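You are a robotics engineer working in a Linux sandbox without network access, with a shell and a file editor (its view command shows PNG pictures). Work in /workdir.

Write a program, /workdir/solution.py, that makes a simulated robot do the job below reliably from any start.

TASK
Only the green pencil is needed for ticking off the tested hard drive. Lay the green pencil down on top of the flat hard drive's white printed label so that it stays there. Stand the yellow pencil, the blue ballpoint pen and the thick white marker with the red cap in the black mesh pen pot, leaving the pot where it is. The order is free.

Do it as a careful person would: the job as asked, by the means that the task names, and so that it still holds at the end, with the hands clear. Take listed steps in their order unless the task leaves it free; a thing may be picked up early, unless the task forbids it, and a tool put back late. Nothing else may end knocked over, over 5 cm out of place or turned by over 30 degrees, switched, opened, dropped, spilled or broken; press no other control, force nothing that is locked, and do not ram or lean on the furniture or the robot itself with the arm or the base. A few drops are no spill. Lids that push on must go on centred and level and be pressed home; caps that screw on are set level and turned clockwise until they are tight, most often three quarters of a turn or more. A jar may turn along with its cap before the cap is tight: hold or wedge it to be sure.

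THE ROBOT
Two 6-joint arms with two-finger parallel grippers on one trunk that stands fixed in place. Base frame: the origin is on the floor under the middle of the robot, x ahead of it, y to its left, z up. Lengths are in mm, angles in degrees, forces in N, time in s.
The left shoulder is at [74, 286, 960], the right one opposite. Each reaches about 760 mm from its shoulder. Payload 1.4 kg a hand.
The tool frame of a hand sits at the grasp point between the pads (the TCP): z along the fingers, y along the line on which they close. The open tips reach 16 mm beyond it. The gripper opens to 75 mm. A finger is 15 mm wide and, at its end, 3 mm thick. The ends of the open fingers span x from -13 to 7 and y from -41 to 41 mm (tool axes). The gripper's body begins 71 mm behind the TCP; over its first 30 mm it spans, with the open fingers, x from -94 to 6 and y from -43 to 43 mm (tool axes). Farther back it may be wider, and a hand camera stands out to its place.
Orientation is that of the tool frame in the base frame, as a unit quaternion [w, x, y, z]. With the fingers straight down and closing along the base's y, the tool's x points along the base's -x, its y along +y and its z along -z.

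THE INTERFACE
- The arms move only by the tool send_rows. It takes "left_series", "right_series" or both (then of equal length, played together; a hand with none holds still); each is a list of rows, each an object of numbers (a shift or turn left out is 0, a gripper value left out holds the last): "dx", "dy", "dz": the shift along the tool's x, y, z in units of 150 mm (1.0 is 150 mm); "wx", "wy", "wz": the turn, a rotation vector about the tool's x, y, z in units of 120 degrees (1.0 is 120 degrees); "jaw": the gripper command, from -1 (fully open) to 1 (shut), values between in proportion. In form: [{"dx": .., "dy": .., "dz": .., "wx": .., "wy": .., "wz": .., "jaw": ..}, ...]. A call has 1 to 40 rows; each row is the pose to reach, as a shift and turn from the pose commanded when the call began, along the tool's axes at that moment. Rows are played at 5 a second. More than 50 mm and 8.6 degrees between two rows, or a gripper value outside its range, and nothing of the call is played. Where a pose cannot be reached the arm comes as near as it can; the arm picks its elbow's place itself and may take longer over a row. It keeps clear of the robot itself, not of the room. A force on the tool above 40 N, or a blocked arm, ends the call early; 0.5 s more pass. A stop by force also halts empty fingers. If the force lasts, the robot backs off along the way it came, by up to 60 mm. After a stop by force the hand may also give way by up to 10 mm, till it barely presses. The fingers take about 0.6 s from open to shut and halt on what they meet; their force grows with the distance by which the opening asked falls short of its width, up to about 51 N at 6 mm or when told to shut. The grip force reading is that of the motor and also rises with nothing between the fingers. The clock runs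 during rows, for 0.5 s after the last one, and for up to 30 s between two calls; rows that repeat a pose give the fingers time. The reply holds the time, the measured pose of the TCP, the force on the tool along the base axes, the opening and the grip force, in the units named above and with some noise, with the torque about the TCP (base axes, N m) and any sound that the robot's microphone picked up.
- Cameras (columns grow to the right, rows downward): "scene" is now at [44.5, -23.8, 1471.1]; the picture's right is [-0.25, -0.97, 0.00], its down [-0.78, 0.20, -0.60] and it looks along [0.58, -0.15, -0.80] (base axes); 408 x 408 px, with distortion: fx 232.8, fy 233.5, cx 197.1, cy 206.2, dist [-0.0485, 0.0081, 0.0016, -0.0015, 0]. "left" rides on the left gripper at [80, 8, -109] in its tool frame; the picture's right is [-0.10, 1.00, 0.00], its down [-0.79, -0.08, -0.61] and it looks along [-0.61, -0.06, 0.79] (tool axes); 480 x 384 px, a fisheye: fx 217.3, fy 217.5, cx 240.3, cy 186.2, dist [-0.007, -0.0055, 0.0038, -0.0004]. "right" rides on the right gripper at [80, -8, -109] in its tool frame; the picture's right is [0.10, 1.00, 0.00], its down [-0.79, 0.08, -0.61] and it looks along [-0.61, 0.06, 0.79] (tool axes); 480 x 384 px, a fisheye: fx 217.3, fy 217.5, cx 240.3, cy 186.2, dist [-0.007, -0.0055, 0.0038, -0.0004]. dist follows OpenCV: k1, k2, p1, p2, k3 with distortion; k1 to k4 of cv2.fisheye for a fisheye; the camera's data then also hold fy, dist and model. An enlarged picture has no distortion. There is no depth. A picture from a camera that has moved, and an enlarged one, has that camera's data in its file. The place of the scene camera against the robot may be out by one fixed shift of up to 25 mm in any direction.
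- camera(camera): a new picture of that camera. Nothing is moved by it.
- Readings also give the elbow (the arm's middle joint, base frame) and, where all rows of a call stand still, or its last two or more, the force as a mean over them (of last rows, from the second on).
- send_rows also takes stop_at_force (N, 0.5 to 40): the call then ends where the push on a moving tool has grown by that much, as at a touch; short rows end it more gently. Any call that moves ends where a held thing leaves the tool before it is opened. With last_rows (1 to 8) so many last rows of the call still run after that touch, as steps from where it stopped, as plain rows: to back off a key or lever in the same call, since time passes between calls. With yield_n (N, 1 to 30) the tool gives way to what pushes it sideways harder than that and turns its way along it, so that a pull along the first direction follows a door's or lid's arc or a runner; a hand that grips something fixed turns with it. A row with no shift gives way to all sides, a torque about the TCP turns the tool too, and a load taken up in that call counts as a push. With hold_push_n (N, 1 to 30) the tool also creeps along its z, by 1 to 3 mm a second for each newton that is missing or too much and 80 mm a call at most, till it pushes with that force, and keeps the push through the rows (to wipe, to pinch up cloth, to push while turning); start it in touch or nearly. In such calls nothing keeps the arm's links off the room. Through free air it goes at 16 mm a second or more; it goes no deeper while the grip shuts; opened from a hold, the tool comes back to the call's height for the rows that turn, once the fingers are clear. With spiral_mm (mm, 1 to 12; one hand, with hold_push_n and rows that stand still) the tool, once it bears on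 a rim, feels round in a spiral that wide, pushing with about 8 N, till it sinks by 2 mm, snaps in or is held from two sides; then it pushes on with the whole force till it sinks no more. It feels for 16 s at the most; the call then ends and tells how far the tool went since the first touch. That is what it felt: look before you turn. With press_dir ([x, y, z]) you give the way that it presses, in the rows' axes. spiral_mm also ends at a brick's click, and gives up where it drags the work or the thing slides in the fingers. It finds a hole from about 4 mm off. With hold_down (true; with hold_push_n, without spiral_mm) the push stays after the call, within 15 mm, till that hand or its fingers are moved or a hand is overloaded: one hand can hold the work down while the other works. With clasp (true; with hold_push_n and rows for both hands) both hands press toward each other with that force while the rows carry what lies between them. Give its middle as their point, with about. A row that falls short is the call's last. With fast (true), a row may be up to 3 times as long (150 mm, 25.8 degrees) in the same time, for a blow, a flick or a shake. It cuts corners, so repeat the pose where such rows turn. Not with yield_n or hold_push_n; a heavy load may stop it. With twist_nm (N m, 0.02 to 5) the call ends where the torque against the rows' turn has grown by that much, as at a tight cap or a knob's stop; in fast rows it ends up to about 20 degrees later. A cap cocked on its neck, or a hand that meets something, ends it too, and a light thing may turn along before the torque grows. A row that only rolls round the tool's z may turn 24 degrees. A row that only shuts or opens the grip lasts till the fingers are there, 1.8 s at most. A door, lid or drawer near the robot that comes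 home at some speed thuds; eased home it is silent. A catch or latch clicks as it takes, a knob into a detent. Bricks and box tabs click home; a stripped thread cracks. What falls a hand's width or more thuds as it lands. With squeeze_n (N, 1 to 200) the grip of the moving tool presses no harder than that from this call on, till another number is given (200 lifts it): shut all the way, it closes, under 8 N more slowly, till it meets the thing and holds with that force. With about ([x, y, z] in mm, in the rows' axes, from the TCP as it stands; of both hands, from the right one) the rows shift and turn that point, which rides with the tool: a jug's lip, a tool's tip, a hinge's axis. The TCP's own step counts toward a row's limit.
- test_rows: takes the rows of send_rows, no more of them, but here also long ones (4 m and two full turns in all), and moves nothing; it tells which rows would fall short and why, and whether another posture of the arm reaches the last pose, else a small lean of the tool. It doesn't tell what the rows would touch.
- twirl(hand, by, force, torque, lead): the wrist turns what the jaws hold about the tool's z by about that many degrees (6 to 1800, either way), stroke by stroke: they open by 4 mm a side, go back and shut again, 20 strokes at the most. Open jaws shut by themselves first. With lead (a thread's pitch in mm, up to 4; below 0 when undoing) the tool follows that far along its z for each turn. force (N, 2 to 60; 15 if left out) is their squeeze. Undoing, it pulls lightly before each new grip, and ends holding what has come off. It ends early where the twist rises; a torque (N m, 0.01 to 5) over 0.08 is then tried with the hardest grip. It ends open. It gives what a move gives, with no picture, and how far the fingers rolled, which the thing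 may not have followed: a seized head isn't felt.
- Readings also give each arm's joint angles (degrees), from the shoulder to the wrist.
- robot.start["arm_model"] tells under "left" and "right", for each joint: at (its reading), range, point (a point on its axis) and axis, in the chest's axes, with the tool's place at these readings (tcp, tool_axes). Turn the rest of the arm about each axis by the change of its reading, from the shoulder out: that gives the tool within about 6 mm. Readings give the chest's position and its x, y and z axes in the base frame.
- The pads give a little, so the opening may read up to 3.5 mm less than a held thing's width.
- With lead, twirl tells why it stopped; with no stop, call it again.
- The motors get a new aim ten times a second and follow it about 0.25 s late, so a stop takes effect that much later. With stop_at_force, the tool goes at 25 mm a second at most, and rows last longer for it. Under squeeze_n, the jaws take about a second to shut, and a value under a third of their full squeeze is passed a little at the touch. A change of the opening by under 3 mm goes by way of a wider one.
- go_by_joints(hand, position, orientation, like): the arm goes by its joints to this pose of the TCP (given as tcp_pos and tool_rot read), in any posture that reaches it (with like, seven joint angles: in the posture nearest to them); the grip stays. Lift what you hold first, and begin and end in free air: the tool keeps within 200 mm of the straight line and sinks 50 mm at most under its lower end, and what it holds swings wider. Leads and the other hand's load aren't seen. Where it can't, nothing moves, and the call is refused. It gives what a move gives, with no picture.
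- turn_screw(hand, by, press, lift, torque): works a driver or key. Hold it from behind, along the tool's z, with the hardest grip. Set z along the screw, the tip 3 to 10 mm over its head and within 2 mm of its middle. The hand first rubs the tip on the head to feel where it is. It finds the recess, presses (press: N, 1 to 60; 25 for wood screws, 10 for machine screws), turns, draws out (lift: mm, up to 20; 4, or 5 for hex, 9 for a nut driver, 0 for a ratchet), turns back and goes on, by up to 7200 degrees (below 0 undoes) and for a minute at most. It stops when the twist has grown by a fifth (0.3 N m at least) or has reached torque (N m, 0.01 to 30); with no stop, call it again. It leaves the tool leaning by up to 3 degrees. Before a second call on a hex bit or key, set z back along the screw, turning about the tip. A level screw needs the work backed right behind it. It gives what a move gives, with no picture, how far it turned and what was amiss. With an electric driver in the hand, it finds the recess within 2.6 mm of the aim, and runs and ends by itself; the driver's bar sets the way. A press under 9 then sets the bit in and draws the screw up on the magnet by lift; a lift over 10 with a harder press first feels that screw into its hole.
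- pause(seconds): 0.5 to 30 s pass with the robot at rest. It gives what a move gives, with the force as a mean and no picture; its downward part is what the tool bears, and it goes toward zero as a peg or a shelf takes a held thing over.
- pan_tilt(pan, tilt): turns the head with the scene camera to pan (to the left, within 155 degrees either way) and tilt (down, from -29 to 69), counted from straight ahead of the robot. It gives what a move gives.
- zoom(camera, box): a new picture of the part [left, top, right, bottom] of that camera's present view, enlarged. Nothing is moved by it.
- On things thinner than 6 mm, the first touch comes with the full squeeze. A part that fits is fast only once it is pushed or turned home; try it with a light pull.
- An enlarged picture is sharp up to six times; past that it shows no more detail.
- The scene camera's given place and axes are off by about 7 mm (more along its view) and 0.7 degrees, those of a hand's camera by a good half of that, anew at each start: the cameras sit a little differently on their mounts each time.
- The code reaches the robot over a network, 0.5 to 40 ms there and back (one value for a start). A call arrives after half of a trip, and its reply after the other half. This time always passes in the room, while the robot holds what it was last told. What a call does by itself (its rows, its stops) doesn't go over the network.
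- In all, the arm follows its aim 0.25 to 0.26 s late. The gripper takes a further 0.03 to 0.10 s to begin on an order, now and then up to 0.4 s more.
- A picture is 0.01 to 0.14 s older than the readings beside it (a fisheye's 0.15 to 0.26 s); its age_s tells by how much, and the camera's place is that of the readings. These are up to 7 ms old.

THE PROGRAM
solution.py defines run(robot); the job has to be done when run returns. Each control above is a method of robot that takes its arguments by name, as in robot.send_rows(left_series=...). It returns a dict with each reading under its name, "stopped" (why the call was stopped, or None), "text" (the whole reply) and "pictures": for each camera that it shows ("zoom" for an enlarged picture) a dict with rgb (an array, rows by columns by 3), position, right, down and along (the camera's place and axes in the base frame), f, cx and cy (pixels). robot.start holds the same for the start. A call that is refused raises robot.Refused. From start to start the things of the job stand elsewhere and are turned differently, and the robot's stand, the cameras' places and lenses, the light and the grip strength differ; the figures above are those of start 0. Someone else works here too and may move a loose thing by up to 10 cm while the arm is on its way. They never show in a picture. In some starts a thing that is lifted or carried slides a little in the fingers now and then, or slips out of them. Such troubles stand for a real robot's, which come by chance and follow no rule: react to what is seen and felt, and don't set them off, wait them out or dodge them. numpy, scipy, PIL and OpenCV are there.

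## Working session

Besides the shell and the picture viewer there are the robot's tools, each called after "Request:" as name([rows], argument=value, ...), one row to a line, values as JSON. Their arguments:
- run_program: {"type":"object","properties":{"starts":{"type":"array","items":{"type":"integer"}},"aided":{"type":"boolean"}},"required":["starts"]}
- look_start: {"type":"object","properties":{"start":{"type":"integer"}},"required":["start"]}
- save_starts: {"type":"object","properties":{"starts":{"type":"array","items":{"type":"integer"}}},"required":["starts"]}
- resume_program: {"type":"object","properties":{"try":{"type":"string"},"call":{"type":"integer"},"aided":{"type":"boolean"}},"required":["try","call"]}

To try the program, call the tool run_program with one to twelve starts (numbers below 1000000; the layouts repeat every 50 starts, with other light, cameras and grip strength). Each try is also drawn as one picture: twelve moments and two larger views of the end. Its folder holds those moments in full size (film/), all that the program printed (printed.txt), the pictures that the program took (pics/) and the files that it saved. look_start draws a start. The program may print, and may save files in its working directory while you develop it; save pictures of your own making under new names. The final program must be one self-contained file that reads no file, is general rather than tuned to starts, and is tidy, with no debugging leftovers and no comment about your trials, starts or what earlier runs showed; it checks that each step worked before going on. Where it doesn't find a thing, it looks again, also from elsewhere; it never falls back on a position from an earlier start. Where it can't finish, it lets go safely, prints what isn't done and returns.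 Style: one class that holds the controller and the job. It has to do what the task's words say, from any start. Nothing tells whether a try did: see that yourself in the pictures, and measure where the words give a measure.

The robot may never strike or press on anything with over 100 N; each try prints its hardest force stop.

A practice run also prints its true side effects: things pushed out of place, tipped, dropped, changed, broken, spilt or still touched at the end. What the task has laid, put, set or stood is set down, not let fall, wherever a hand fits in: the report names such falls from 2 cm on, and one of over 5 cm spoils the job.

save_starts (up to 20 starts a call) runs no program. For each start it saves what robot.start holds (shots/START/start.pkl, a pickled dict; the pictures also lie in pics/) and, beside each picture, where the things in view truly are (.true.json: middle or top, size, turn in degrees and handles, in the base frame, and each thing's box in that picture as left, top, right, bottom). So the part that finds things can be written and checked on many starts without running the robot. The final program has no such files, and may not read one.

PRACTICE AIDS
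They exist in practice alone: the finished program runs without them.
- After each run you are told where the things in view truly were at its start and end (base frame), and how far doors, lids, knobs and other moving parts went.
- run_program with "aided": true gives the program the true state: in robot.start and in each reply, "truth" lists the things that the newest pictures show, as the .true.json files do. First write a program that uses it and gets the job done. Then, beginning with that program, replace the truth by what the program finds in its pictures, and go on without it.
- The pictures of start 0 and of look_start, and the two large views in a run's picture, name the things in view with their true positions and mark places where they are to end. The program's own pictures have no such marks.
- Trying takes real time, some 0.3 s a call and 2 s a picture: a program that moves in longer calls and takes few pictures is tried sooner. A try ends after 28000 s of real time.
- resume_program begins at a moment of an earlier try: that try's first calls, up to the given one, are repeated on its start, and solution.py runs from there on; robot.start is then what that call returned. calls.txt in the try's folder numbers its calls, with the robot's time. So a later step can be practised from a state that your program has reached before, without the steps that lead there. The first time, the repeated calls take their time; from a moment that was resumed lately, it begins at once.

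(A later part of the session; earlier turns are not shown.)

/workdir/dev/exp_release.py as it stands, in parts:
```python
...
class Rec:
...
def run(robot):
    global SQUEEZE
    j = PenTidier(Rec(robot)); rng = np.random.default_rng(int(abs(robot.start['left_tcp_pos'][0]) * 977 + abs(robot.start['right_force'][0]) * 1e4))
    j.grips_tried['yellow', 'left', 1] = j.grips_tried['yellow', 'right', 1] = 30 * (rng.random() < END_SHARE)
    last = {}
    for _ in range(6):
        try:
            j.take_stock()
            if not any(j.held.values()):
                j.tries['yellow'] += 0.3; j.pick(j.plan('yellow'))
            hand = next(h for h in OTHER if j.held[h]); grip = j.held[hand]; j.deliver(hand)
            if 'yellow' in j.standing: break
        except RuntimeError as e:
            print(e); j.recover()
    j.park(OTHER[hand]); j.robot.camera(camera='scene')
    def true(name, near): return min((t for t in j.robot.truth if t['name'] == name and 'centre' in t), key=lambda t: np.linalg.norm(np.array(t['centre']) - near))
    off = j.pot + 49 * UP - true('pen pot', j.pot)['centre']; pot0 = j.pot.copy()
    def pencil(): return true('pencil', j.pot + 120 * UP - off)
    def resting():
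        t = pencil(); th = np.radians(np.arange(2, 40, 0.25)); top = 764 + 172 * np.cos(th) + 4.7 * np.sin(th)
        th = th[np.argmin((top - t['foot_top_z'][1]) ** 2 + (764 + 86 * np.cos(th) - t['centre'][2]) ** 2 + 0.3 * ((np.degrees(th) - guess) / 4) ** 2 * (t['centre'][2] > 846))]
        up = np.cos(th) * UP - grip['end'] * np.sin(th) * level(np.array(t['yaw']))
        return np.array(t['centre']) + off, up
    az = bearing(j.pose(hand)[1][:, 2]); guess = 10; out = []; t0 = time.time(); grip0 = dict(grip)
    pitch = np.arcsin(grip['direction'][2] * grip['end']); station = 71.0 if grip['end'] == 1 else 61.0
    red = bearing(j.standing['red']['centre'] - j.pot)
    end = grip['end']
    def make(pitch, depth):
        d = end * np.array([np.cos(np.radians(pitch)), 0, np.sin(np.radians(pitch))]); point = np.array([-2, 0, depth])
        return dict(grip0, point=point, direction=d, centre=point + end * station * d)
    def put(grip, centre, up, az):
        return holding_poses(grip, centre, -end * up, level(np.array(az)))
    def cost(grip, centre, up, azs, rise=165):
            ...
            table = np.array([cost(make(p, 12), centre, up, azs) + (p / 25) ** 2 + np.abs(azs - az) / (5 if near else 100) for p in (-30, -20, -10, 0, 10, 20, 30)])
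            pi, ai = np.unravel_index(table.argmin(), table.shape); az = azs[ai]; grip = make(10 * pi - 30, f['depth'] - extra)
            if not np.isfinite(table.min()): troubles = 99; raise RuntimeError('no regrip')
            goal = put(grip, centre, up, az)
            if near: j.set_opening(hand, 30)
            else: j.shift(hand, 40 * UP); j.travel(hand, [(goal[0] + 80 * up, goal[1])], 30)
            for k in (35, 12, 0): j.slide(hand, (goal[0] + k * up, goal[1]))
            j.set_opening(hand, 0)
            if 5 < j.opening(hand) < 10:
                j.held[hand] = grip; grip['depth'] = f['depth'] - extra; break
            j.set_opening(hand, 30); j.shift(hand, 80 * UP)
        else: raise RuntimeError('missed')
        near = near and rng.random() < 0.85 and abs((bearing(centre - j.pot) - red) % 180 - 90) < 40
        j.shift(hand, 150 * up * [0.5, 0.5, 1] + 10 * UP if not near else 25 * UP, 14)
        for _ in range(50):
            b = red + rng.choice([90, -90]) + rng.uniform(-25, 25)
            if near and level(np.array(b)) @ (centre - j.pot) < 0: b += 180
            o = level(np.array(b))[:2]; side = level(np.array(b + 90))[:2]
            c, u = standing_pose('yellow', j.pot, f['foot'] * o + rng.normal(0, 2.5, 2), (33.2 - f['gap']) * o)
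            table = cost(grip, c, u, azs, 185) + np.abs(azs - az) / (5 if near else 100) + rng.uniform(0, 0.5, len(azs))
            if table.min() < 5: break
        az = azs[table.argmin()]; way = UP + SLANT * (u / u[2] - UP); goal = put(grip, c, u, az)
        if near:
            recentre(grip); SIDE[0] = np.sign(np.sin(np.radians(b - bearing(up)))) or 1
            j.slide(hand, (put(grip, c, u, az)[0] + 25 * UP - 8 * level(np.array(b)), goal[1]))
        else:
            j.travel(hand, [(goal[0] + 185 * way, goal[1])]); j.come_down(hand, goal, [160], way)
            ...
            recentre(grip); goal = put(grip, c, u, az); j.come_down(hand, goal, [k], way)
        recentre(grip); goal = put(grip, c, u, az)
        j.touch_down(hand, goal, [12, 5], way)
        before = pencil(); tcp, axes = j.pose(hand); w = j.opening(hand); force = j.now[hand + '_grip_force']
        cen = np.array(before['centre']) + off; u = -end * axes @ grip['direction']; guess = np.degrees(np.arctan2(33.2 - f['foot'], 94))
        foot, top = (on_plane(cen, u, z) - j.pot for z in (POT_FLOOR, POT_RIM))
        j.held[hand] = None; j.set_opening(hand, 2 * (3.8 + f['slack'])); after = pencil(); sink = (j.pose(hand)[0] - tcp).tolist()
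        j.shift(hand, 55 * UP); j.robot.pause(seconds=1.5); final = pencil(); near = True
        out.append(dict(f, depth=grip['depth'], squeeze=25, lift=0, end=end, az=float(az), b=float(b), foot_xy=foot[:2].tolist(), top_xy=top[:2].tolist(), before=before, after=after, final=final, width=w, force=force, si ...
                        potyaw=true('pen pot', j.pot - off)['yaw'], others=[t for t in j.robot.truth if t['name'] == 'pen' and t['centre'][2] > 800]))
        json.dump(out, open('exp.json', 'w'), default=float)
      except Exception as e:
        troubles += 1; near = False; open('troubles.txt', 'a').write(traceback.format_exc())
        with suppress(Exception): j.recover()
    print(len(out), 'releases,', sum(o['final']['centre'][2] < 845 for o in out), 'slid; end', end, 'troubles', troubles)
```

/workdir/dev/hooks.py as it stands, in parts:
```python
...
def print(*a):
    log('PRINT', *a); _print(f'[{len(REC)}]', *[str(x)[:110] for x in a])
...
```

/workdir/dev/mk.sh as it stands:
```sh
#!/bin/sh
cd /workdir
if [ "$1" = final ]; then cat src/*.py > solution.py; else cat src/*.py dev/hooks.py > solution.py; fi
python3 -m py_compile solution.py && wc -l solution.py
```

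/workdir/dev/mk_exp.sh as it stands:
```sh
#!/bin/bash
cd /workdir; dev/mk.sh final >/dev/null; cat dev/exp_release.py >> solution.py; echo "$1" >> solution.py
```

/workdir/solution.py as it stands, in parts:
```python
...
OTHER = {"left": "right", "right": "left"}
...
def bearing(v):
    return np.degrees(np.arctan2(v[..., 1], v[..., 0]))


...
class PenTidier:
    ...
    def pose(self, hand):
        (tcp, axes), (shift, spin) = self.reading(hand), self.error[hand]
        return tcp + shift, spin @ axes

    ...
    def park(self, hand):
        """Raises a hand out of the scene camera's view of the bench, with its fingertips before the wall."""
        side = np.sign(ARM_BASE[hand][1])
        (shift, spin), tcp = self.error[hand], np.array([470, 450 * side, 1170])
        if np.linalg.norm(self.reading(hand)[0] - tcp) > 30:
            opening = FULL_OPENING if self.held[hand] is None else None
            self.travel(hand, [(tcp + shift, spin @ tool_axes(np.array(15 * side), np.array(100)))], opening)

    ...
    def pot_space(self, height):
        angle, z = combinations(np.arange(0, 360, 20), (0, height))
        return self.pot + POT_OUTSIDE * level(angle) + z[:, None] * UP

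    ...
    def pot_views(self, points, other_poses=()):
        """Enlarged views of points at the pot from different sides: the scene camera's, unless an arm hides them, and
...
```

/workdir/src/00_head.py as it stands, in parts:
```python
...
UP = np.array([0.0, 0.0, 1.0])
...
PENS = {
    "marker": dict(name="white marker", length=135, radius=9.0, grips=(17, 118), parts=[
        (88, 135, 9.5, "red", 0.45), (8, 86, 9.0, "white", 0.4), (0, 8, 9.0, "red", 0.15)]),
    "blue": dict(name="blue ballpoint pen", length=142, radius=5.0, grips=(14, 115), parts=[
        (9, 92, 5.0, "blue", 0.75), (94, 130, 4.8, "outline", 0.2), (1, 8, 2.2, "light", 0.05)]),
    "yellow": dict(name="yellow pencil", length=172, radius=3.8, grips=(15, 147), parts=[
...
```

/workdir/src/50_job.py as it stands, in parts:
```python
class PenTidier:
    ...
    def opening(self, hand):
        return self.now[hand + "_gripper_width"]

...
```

Request:
run_program(starts=[16,21,25], aided=true)

```text
start 16: the program ran to its end; ended at 585 s after 391 calls; force stops 0; side effects: none; picture: runs/024_start16/film.png
truly, at the start (base frame, mm): pencil middle [396.0, -130.0, 764.0], turned 130.0 degrees; hard drive middle [544.0, -200.0, 764.0], turned -178.0 degrees; pencil middle [410.0, 94.0, 764.0], turned 58.0 degrees; pot of pens top [525.0, 192.0, 764.0], turned 89.0 degrees; pen middle [547.0, -79.0, 765.0], turned -101.0 degrees; marker pen middle [472.0, 323.0, 769.0], turned -108.0 degrees; pen middle [500.0, 179.0, 835.0], turned 25.0 degrees; pen middle [549.0, 207.0, 835.0], turned -151.0 degrees; pen pot middle [525.0, 192.0, 809.0], turned 89.0 degrees; memory module middle [646.0, 212.0, 765.0], turned -90.0 degrees; rechargeable cell middle [666.0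, -86.0, 767.0], turned -82.0 degrees; antistatic tray middle [665.0, 210.0, 767.0], turned -90.0 degrees; rechargeable cell middle [678.0, -119.0, 767.0], turned -113.0 degrees; memory module middle [684.0, 206.0, 765.0], turned -90.0 degrees; green circuit board middle [666.0, 348.0, 765.0], turned -71.0 degrees; cleaning swab middle [635.0, 462.0, 763.0], turned -87.0 degrees
truly, at the end (base frame, mm): pencil middle [396.0, -130.0, 764.0], turned 130.0 degrees; hard drive middle [544.0, -200.0, 764.0], turned -178.0 degrees; pencil middle [534.0, 218.0, 847.0], turned -109.0 degrees; pot of pens top [533.0, 189.0, 764.0], turned 89.0 degrees; pen middle [547.0, -79.0, 765.0], turned -101.0 degrees; marker pen middle [472.0, 323.0, 769.0], turned -108.0 degrees; pen middle [548.0, 190.0, 824.0], turned -109.0 degrees; pen middle [537.0, 183.0, 823.0], turned 73.0 degrees; pen pot middle [533.0, 189.0, 809.0], turned 89.0 degrees; memory module middle [646.0, 212.0, 765.0], turned -90.0 degrees; antistatic tray middle [665.0, 210.0, 767.0], turned -90.0 degrees; memory module middle [684.0, 206.0, 765.0], turned -90.0 degrees; green circuit board middle [666.0, 348.0, 765.0], turned -71.0 degrees; memory test key middle [770.0, 184.0, 791.0], slid to -0.0 (shut 0.0, open 2.0); alcohol tin lid middle [760.0, 315.0, 785.0], turned -90.0 degrees; cleaning swab middle [635.0, 462.0, 763.0], turned -87.0 degrees
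truly, parts that move: battery lock slider slides from 0 (shut) to 3 (open) mm: 0 at the start, 0 to 0 on the way, 0 at the end; laptop fan wheel turns from 0 (shut) to 360 (open) degrees: 0 at the start, 0 to 0 on the way, 0 at the end; first control key slides from 0 (shut) to 3 (open) mm: -0 at the start, -0 to -0 on the way, -0 at the end; menu key slides from 0 (shut) to 3 (open) mm: -0 at the start, -0 to -0 on the way, -0 at the end; caddy screw turns from 0 (shut) to 720 (open) degrees: 0 at the start, 0 to 0 on the way, 0 at the end; memory test key slides from 0 (shut) to 2 (open) mm: -0 at the start, -0 to -0 on the way, -0 at the end; second contact spring slides from 0 (shut) to 2 (open) mm: -0 at the start, -0 to -0 on the way, -0 at the end; clone key slides from 0 (shut) to 2 (open) mm: -0 at the start, -0 to -0 on the way, -0 at the end
14 releases, 9 slid; end 1 troubles 0

start 21: the program ran to its end; ended at 635 s after 438 calls; force stops 0; side effects: cell was pushed out of place; pot of pens pen3 was pushed out of place; pot of pens pen6 was pushed out of place; picture: runs/024_start21/film.png
truly, at the start (base frame, mm): pencil middle [378.0, -218.0, 764.0], turned -66.0 degrees; hard drive middle [520.0, -232.0, 764.0], turned 85.0 degrees; pencil middle [376.0, 126.0, 764.0], turned -91.0 degrees; pot of pens top [580.0, 36.0, 764.0], turned 109.0 degrees; pen middle [462.0, -68.0, 765.0], turned 100.0 degrees; marker pen middle [459.0, 202.0, 769.0], turned -90.0 degrees; pen middle [561.0, 15.0, 835.0], turned 45.0 degrees; pen middle [598.0, 58.0, 835.0], turned -131.0 degrees; pen pot middle [580.0, 36.0, 809.0], turned 109.0 degrees; memory module middle [646.0, 212.0, 765.0], turned -90.0 degrees; antistatic tray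 middle [665.0, 210.0, 767.0], turned -90.0 degrees; memory module middle [684.0, 206.0, 765.0], turned -90.0 degrees
truly, at the end (base frame, mm): pencil middle [378.0, -218.0, 764.0], turned -66.0 degrees; hard drive middle [520.0, -232.0, 764.0], turned 85.0 degrees; pencil middle [605.0, 15.0, 849.0], turned 145.0 degrees; pot of pens top [581.0, 36.0, 764.0], turned 108.0 degrees; pen middle [462.0, -68.0, 765.0], turned 100.0 degrees; marker pen middle [459.0, 202.0, 769.0], turned -90.0 degrees; pen middle [575.0, 44.0, 823.0], turned -118.0 degrees; pen pot middle [581.0, 36.0, 809.0], turned 108.0 degrees; pen middle [635.0, -4.0, 766.0], turned 93.0 degrees; rechargeable cell middle [667.0, -95.0, 767.0], turned -82.0 degrees; first contact spring middle [771.0, 6.0, 787.0], slid to -0.0 (shut 0.0, open 2.0); second contact spring middle [771.0, -27.0, 787.0], slid to -0.0 (shut 0.0, open 2.0); rechargeable cell middle [678.0, -120.0, 767.0], turned -112.0 degrees; cell charger middle [780.0, -10.0, 776.0], turned -90.0 degrees; memory module middle [646.0, 212.0, 765.0], turned -90.0 degrees; drive dock switch middle [820.0, 51.0, 799.0], turned to -12.0 degrees (shut -12.0, open 12.0)
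truly, parts that move: battery lock slider slides from 0 (shut) to 3 (open) mm: 0 at the start, 0 to 0 on the way, 0 at the end; laptop fan wheel turns from 0 (shut) to 360 (open) degrees: 0 at the start, 0 to 0 on the way, 0 at the end; caddy screw turns from 0 (shut) to 720 (open) degrees: 0 at the start, 0 to 0 on the way, 0 at the end; memory test key slides from 0 (shut) to 2 (open) mm: -0 at the start, -0 to -0 on the way, -0 at the end; first contact spring slides from 0 (shut) to 2 (open) mm: -0 at the start, -0 to -0 on the way, -0 at the end; second contact spring slides from 0 (shut) to 2 (open) mm: -0 at the start, -0 to -0 on the way, -0 at the end; clone key slides from 0 (shut) to 2 (open) mm: -0 at the start, -0 to -0 on the way, -0 at the end; brass wool slides from 0 (shut) to 11 (open) mm: -0 at the start, -0 to -0 on the way, -0 at the end
16 releases, 5 slid; end 1 troubles 0

start 25: the program ran to its end; ended at 724 s after 493 calls; force stops 0; side effects: pot of pens pen3 was pushed out of place; pot of pens pen6 was pushed out of place; picture: runs/024_start25/film.png
truly, at the start (base frame, mm): pencil middle [451.0, -283.0, 764.0], turned 122.0 degrees; hard drive middle [498.0, -156.0, 764.0], turned -177.0 degrees; pencil middle [412.0, 56.0, 764.0], turned -79.0 degrees; pot of pens top [531.0, 80.0, 764.0], turned -46.0 degrees; pen middle [583.0, -51.0, 765.0], turned -170.0 degrees; marker pen middle [433.0, 295.0, 769.0], turned 170.0 degrees; pen middle [540.0, 107.0, 835.0], turned -110.0 degrees; pen middle [524.0, 52.0, 835.0], turned 74.0 degrees; pen pot middle [531.0, 80.0, 809.0], turned -46.0 degrees; memory module middle [646.0, 162.0, 765.0], turned -90.0 degrees; antistatic tray middle [665.0, 160.0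, 767.0], turned -90.0 degrees; rechargeable cell middle [666.0, -136.0, 767.0], turned -82.0 degrees; memory module middle [684.0, 156.0, 765.0], turned -90.0 degrees; rechargeable cell middle [678.0, -169.0, 767.0], turned -113.0 degrees; green circuit board middle [666.0, 298.0, 765.0], turned -71.0 degrees; cleaning swab middle [635.0, 412.0, 763.0], turned -87.0 degrees
truly, at the end (base frame, mm): pencil middle [451.0, -283.0, 764.0], turned 122.0 degrees; hard drive middle [498.0, -156.0, 764.0], turned -177.0 degrees; pencil middle [542.0, 81.0, 844.0], turned 25.0 degrees; pot of pens top [542.0, 73.0, 764.0], turned -41.0 degrees; pen middle [583.0, -51.0, 765.0], turned -170.0 degrees; marker pen middle [433.0, 295.0, 769.0], turned 170.0 degrees; pen middle [552.0, 89.0, 825.0], turned 163.0 degrees; pen middle [546.0, 78.0, 823.0], turned -90.0 degrees; pen pot middle [542.0, 73.0, 809.0], turned -41.0 degrees; memory module middle [646.0, 162.0, 765.0], turned -90.0 degrees; antistatic tray middle [665.0, 160.0, 767.0], turned -90.0 degrees; memory module middle [684.0, 156.0, 765.0], turned -90.0 degrees; memory test key middle [770.0, 134.0, 791.0], slid to -0.0 (shut 0.0, open 2.0); green circuit board middle [666.0, 298.0, 765.0], turned -71.0 degrees; rechargeable cell middle [666.0, -136.0, 767.0], turned -82.0 degrees; first contact spring middle [771.0, -44.0, 787.0], slid to -0.0 (shut 0.0, open 2.0)
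truly, parts that move: first control key slides from 0 (shut) to 3 (open) mm: -0 at the start, -0 to -0 on the way, -0 at the end; menu key slides from 0 (shut) to 3 (open) mm: -0 at the start, -0 to -0 on the way, -0 at the end; battery lock slider slides from 0 (shut) to 3 (open) mm: 0 at the start, 0 to 0 on the way, 0 at the end; alt key slides from 0 (shut) to 3 (open) mm: -0 at the start, -0 to -0 on the way, -0 at the end; first shift key slides from 0 (shut) to 3 (open) mm: -0 at the start, -0 to -0 on the way, -0 at the end; backslash key slides from 0 (shut) to 3 (open) mm: -0 at the start, -0 to -0 on the way, -0 at the end; memory test key slides from 0 (shut) to 2 (open) mm: -0 at the start, -0 to -0 on the way, -0 at the end; second contact spring slides from 0 (shut) to 2 (open) mm: -0 at the start, -0 to -0 on the way, -0 at the end
14 releases, 5 slid; end -1 troubles 0
```

```bash
cd /workdir && cat > dev/exp_show.py <<'EOF'
import sys,glob,json,numpy as np
def load(runs):
    for f in sorted(sum([glob.glob(f'/workdir/runs/{a}*/exp.json') for a in runs],[])):
        for o in json.load(open(f)): o['run']=f.split('/')[-2]; yield o
ang=lambda v:np.degrees(np.arctan2(v[1],v[0])); wrap=lambda a:(a+180)%360-180
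if __name__=='__main__':
  R=[]
  for o in load(sys.argv[1:]):
    lean=lambda k:o[k]['yaw']+(180 if o['end']==1 else 0)
    c=np.array(o['before']['centre'])-o['pot']; b=ang(c); top=np.array(o['top_xy']); foot=np.array(o['foot_xy']); out=top/np.linalg.norm(top)
    st=lambda k:f"z{o[k]['foot_top_z'][1]:.0f} @{wrap(ang(np.array(o[k]['centre'])-o['pot'])-b):.0f} y{wrap(lean(k)-b):.0f}"
    R.append((foot@out,f"{o['run'][9:]} e{o['end']} sl{o['slack']} rel{wrap(b-o['az']):.0f} foot {foot@out:.0f},{out[0]*foot[1]-out[1]*foot[0]:.0f} top {np.linalg.norm(top):.0f} bot{o['before']['foot_top_z'][0]:.0f} | {st('before')} | {st('after')} | {st('final') if o['final']!=o['after'] else ''} {''.join('-d'[int(t['centre'][2]<830)] for t in o['others'])} {'SLID' if o['final']['centre'][2]<845 else ''}"))
  for r in sorted(R): print(r[1])
EOF
python dev/exp_show.py 024
```

```text
16 e1 sl3 rel-40 foot -0,3 top 28 bot763 | z931 @0 y-6 | z929 @1 y-5 | z919 @4 y6 dd SLID
25 e-1 sl8 rel-116 foot 2,2 top 20 bot764 | z935 @0 y-10 | z933 @-1 y-9 | z931 @-21 y-30 dd 
16 e1 sl8 rel105 foot 4,0 top 27 bot763 | z932 @0 y-1 | z929 @-1 y-1 | z906 @7 y7 -- SLID
25 e-1 sl3 rel-27 foot 4,1 top 25 bot764 | z934 @0 y-2 | z908 @1 y-5 |  dd SLID
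16 e1 sl3 rel57 foot 4,-2 top 25 bot763 | z934 @0 y-18 | z908 @-40 y-45 |  dd SLID
21 e1 sl3 rel113 foot 5,1 top 21 bot763 | z935 @0 y-3 | z935 @-1 y-3 | z908 @27 y37 -- SLID
16 e1 sl8 rel67 foot 6,-1 top 27 bot763 | z933 @0 y5 | z931 @3 y5 | z912 @-3 y-5 dd SLID
25 e-1 sl8 rel50 foot 7,4 top 30 bot763 | z933 @0 y-12 | z919 @-1 y-13 |  dd SLID
25 e-1 sl8 rel-21 foot 7,1 top 30 bot764 | z933 @0 y-1 | z909 @-2 y-9 |  dd SLID
25 e-1 sl8 rel-49 foot 8,-3 top 24 bot764 | z935 @0 y12 | z933 @-4 y4 | z933 @-5 y4 dd 
21 e1 sl8 rel6 foot 8,1 top 26 bot767 | z938 @0 y-8 | z932 @-9 y-19 |  d 
16 e1 sl8 rel4 foot 8,2 top 28 bot763 | z934 @0 y-6 | z919 @-12 y-35 |  dd SLID
21 e1 sl3 rel-34 foot 9,2 top 28 bot763 | z933 @0 y-6 | z908 @12 y2 |  -d SLID
16 e1 sl3 rel71 foot 9,-2 top 25 bot763 | z934 @0 y2 | z916 @-16 y-2 |  dd SLID
21 e1 sl3 rel16 foot 10,7 top 31 bot763 | z932 @0 y-18 | z908 @2 y-15 |  -- SLID
21 e1 sl8 rel-38 foot 10,-1 top 26 bot763 | z935 @0 y2 | z908 @18 y2 |  d SLID
16 e1 sl3 rel55 foot 10,3 top 25 bot764 | z935 @0 y-11 | z931 @-19 y-34 |  dd 
16 e1 sl3 rel114 foot 11,-2 top 28 bot763 | z934 @0 y5 | z933 @3 y8 | z932 @12 y22 -- 
21 e1 sl8 rel-17 foot 13,1 top 28 bot763 | z934 @0 y-2 | z907 @0 y5 |  -- SLID
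21 e1 sl8 rel-17 foot 14,1 top 30 bot763 | z935 @0 y-3 | z933 @-3 y-8 |  d 
21 e1 sl3 rel14 foot 14,4 top 28 bot764 | z935 @0 y-15 | z932 @-4 y-18 |  d 
21 e1 sl3 rel-34 foot 14,2 top 28 bot763 | z935 @0 y-8 | z934 @1 y-5 |  d 
25 e-1 sl8 rel-55 foot 15,1 top 27 bot764 | z936 @0 y-3 | z935 @-6 y-13 | z935 @-5 y-4 dd 
25 e-1 sl8 rel-40 foot 15,-4 top 32 bot764 | z934 @0 y13 | z933 @0 y13 |  dd 
16 e1 sl8 rel114 foot 15,-2 top 30 bot763 | z935 @0 y7 | z922 @13 y22 | z908 @11 y24 -- SLID
16 e1 sl8 rel-46 foot 16,6 top 31 bot763 | z935 @0 y-23 | z934 @-6 y-32 | z909 @-71 y-99 dd SLID
21 e1 sl3 rel-27 foot 16,2 top 31 bot764 | z934 @0 y-4 | z934 @-1 y-4 |  -- 
16 e1 sl8 rel-78 foot 16,0 top 31 bot764 | z935 @0 y-2 | z908 @34 y55 |  dd SLID
21 e1 sl3 rel-1 foot 16,0 top 29 bot764 | z935 @0 y-1 | z934 @-0 y-1 |  d 
25 e-1 sl8 rel-120 foot 17,3 top 23 bot764 | z936 @0 y-27 | z924 @-80 y-145 |  dd SLID
21 e1 sl3 rel-29 foot 17,3 top 30 bot763 | z935 @0 y-14 | z934 @-2 y-14 |  d 
25 e-1 sl3 rel-64 foot 18,-2 top 29 bot764 | z936 @0 y9 | z935 @7 y25 |  dd 
21 e1 sl8 rel-7 foot 18,-1 top 29 bot764 | z936 @0 y7 | z934 @-1 y6 |  d 
21 e1 sl3 rel-25 foot 18,1 top 25 bot764 | z936 @0 y-4 | z934 @0 y-1 |  d 
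25 e-1 sl8 rel118 foot 18,-4 top 24 bot764 | z936 @0 y31 | z933 @29 y66 | z919 @80 y102 dd SLID
25 e-1 sl3 rel-43 foot 19,1 top 29 bot764 | z936 @0 y-3 | z935 @0 y-0 | z936 @-5 y3 dd 
16 e1 sl8 rel95 foot 19,1 top 28 bot764 | z936 @0 y-10 | z935 @-2 y-10 |  dd 
16 e1 sl8 rel-17 foot 20,1 top 29 bot764 | z936 @0 y-17 | z935 @-8 y-30 | z935 @-15 y-47 dd 
16 e1 sl8 rel56 foot 20,-1 top 28 bot764 | z936 @0 y8 | z936 @2 y8 |  dd 
25 e-1 sl8 rel-44 foot 20,3 top 29 bot764 | z936 @0 y-19 | z937 @-6 y-25 | z936 @-6 y-25 dd 
21 e1 sl8 rel-14 foot 21,2 top 26 bot764 | z936 @0 y-11 | z935 @-7 y-22 |  d 
25 e-1 sl8 rel-141 foot 22,-1 top 24 bot764 | z936 @0 y2 | z936 @0 y-145 | z936 @0 y-20 dd 
21 e1 sl3 rel4 foot 22,-4 top 30 bot764 | z936 @0 y33 | z935 @3 y33 | z934 @7 y21 d 
25 e-1 sl3 rel-55 foot 22,-4 top 29 bot764 | z936 @0 y35 | z934 @22 y69 |  dd 
```

```bash
cd /workdir && cat > dev/rel_true.py <<'EOF'
import sys,glob,pickle,numpy as np
ang=lambda v:np.degrees(np.arctan2(v[1],v[0])); wrap=lambda a:(a+180)%360-180
kind=sys.argv[1]; name={'yellow':'pencil','blue':'pen','marker':'marker pen'}[kind]
for f in sorted(sum([glob.glob(f'/workdir/runs/{a}*/log.txt') for a in sys.argv[2:]],[])):
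    L=open(f).read().split('\n'); REC=None
    for i,l in enumerate(L):
        if f' release {kind}' in l:
            n=int(l[1:l.index(']')]); REC=REC or pickle.load(open(f.replace('log.txt','rec.pkl'),'rb'))[1]
            if 'truth' not in REC[n][2]: continue
            end=int([x for x in L[:i] if 'PLAN' in x][-1].split()[4]); b0=float(l.split('>')[1].split('@')[1].split()[0]); out=[]; b=None
            for k in (n-1,n,n+1):
                T=REC[k][2]['truth']; pot=[t for t in T if t['name']=='pen pot']
                if not pot: continue
                pot=np.array(pot[0]['centre']); C=[t for t in T if t['name']==name and t['centre'][2]>815]
                if not C: continue
                if b is None: t=min(C,key=lambda t:abs(wrap(ang(t['centre']-pot)-b0))); b=ang(t['centre']-pot)
                else: t=min(C,key=lambda x:np.linalg.norm(np.array(x['centre'])-t['centre']))
                c=t['centre']-pot; out.append(f"r{np.hypot(*c[:2]):.0f}@{wrap(ang(c)-b):.0f} y{wrap(t['yaw']+(180 if end==1 else 0)-b):.0f} z{t['foot_top_z'][1]:.0f}")
            print(f.split('/')[-2],end,' '.join(l.split()[3:5]),'|',' | '.join(out))
EOF
python dev/rel_true.py yellow 013 014; python dev/rel_true.py blue 013 014
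```

```text
013_start0 1 20@29>28@27 5deg | r26@0 y-9 z936 | r32@-5 y-16 z935 | r32@-5 y-16 z935
013_start11 1 22@7>29@9 5deg | r31@0 y11 z936 | r31@0 y11 z936 | r31@0 y11 z936
013_start14 1 17@78>27@74 6deg | r28@0 y-9 z936 | r30@-3 y-10 z935 | r30@-1 y-6 z935
013_start18 1 21@28>29@33 5deg | r28@0 y15 z936 | r31@2 y15 z935 | r31@2 y15 z935
013_start2 -1 19@-21>30@-23 7deg | r28@0 y-4 z936 | r31@-0 y-4 z935 | r31@-0 y-4 z935
013_start23 -1 21@-13>29@-13 5deg | r26@0 y7 z936 | r32@3 y15 z935 | r32@3 y15 z935
013_start24 1 19@24>28@24 5deg | r30@0 y4 z936 | r32@-1 y4 z936 | r32@-1 y4 z936
013_start7 1 21@-26>29@-26 5deg | r29@0 y1 z936 | r31@0 y-0 z936 | r31@0 y-0 z936
014_start1 -1 15@37>27@45 7deg | r29@0 y11 z936 | r32@12 y32 z935 | r32@12 y32 z935
014_start12 1 21@-3>29@-7 5deg | r31@0 y-11 z936 | r31@0 y-11 z936 | r31@-2 y-16 z936
014_start13 1 19@69>28@68 5deg | r24@0 y-5 z936 | r31@1 y2 z935 | r31@3 y6 z935
014_start3 1 22@7>30@11 5deg | r30@0 y4 z936 | r32@1 y4 z936 | r32@1 y4 z936
014_start4 1 17@108>26@110 5deg | r24@0 y16 z936 | r30@-2 y5 z934 | r30@-2 y5 z934
014_start5 1 19@-8>30@-6 7deg | r27@0 y4 z936 | r31@1 y4 z934 | r31@1 y4 z934
014_start50 1 19@-5>28@-6 5deg | r21@0 y1 z936 | r31@2 y2 z933 | r31@2 y2 z933
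014_start6 1 20@71>28@72 5deg | r26@0 y10 z936 | r31@1 y9 z935 | r31@1 y9 z935
014_start68 1 22@-7>29@-6 5deg | r29@0 y3 z936 | r31@0 y1 z936 | r32@-3 y-10 z936
014_start8 1 21@-10>29@-11 5deg | r30@0 y1 z936 | r33@1 y2 z936 | r32@-3 y-8 z936
014_start9 1 16@-46>30@-51 8deg | r26@0 y-3 z935 | r30@-0 y-3 z934 | r30@-0 y-3 z934
013_start0 1 18@13>25@12 4deg | r24@0 y30 z906 | r28@9 y42 z906 | r5@105 y137 z884
013_start11 -1 15@-39>23@-41 5deg | r23@0 y11 z906 | r29@6 y21 z905 | r29@6 y22 z905
013_start14 1 17@13>26@12 5deg | r26@0 y7 z906 | r27@-1 y7 z906 | r27@-1 y7 z906
013_start18 1 19@35>27@39 5deg | r24@0 y21 z906 | r27@19 y57 z905 | r8@102 y144 z885
013_start2 1 15@-173>27@-172 7deg | r23@0 y21 z906 | r28@5 y22 z905 | r28@5 y22 z905
013_start23 -1 22@30>29@31 4deg | r30@0 y-8 z906 | r30@-3 y-24 z906 | r31@-7 y-33 z906
013_start24 1 23@-24>30@-24 4deg | r28@0 y2 z906 | r29@-1 y2 z906 | r30@-3 y-9 z906
013_start7 1 19@34>24@32 3deg | r25@0 y57 z917 | r28@4 y56 z906 | r27@25 y86 z904
014_start1 1 3@-8>24@-99 14deg | r18@0 y-16 z904 | r22@-15 y-27 z901 | r22@-26 y-38 z900
014_start12 1 5@24>27@45 14deg | r23@0 y9 z904 | r23@0 y11 z904 | r23@0 y11 z904
014_start13 1 2@43>25@125 15deg | r19@0 y13 z903 | r22@7 y19 z901 | r22@7 y19 z901
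014_start3 1 5@-7>27@-33 14deg | r19@0 y2 z904 | r21@-4 y-0 z904 | r23@-20 y-22 z902
014_start4 1 7@-7>28@-48 14deg | r22@0 y-18 z905 | r24@-5 y-22 z903 | r24@-5 y-22 z903
014_start5 1 8@-40>23@-51 10deg | r17@0 y-2 z905 | r23@0 y-2 z904 | r23@0 y-2 z904
014_start50 1 6@33>25@45 11deg | r18@0 y22 z904 | r23@3 y21 z901 | r23@5 y22 z901
014_start6 1 5@107>27@130 14deg | r21@0 y2 z904 | r23@1 y1 z903 | r23@1 y1 z903
014_start68 1 4@24>26@52 13deg | r20@0 y15 z903 | r23@7 y18 z902 | r22@9 y22 z902
014_start8 1 1@95>25@43 14deg | r21@0 y2 z903 | r22@0 y2 z903 | r23@9 y13 z903
014_start9 1 5@-116>25@-104 12deg | r21@0 y21 z904 | r24@2 y21 z903 | r25@1 y18 z903
```

```bash
cd /workdir && python - <<'EOF'
s=open('dev/exp_release.py').read()
s=s.replace("    j.grips_tried['yellow', 'left', 1]","    K = 'blue' if rng.random() < BLUE_SHARE else 'yellow'; FACTORS = ALL_FACTORS[K]; L, RAD = PENS[K]['length'], PENS[K]['radius']; ROOM = 37 - RAD; LOW = 845.5 if K == 'yellow' else 829.5\n    j.grips_tried['yellow', 'left', 1]")
head,body=s.split("    last = {}\n")
body=body.replace("'yellow'","K").replace("33.2","ROOM").replace("172","L").replace("86 *","L / 2 *").replace("3.8 +","RAD +").replace("> 845.5","> LOW").replace("< 845 ","< LOW ").replace("> 846","> LOW")
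body=body.replace("station = 71.0 if grip['end'] == 1 else 61.0","station = abs(PENS[K]['grips'][grip['end'] == -1] - L / 2)").replace("5 < j.opening(hand) < 10","5 < j.opening(hand) < 11")
body=body.replace("    def pencil(): return true('pencil', j.pot + 120 * UP - off)","""    def pens(): return [t for t in j.robot.truth if t['name'] == 'pen' and np.linalg.norm((np.array(t['centre']) + off - j.pot)[:2]) < 200 and t['centre'][2] > 800]
    WHICH = [min(range(len(pens())), key=lambda i: np.linalg.norm(np.array(pens()[i]['centre']) + off - j.standing[K]['centre']))]
    def pencil(): return true('pencil', j.pot + 120 * UP - off) if K == 'yellow' else pens()[WHICH[0]]""")
body=body.replace("out.append(dict(f, ","out.append(dict(f, kind=K, ").replace("print(len(out), 'releases,'","print(K, len(out), 'releases,'")
open('dev/exp_release.py','w').write(head+body)
s=open('dev/exp_show.py').read()
s=s.replace("<845 else","<(845 if o.get('kind')!='blue' else 829) else").replace("load(sys.argv[1:]):","load(sys.argv[2:]):\n    if o.get('kind','yellow')!=sys.argv[1]: continue")
open('dev/exp_show.py','w').write(s)
import pickle
st,REC=pickle.load(open('runs/014_start5/rec.pkl','rb'))
for k in (5,60,100,150,250): print([t['centre'] for t in REC[k][2]['truth'] if t['name']=='pen'])
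EOF
```

```text
[[565.0, -23.0, 765.0]]
[[667.0, 60.0, 869.0], [642.0, 52.0, 835.0], [677.0, 96.0, 835.0]]
[[671.0, 55.0, 833.0], [678.0, 96.0, 835.0], [642.0, 52.0, 834.0]]
[[671.0, 55.0, 833.0]]
[[671.0, 55.0, 833.0], [678.0, 96.0, 835.0], [642.0, 52.0, 834.0]]
```

```bash
cd /workdir && python - <<'EOF'
s=open('dev/exp_release.py').read()
a=s.index("    WHICH = "); b=s.index("    def resting")
s=s[:a]+'''    RES = [j.standing[k]['centre'] - off for k in ('red', 'black')]
    def pencil():
        if K == 'yellow': return true('pencil', j.pot + 120 * UP - off)
        from itertools import permutations
        P = min(permutations(pens()), key=lambda P: sum(np.linalg.norm(P[i]['centre'] - RES[i]) for i in (0, 1)))
        RES[:] = [np.array(P[i]['centre']) for i in (0, 1)]; return P[2]
'''+s[b:]
s=s.replace("    j.park(OTHER[hand]); j.robot.camera(camera='scene')","    az = bearing(j.pose(hand)[1][:, 2]); j.park(OTHER[hand]); j.park(hand); j.pot_views(j.pot_space(175)); j.park(OTHER[hand]); j.park(hand)")
s=s.replace("    az = bearing(j.pose(hand)[1][:, 2]); guess","    guess")
open('dev/exp_release.py','w').write(s)
EOF
dev/mk_exp.sh "END_SHARE=0.15; BLUE_SHARE=0.45; BUDGET=800; ALL_FACTORS=dict(yellow=dict(foot=(17,19,21,23),gap=(4,6,8),slack=(3,8),depth=(12,)),blue=dict(foot=(2,6,10,14,18),gap=(4,7),slack=(3,8),depth=(11,)))"; sed -i 's/rng.normal(0, 2.5, 2)/rng.normal(0, 1.8, 2)/' solution.py dev/exp_release.py
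```

```text
(no output)
```

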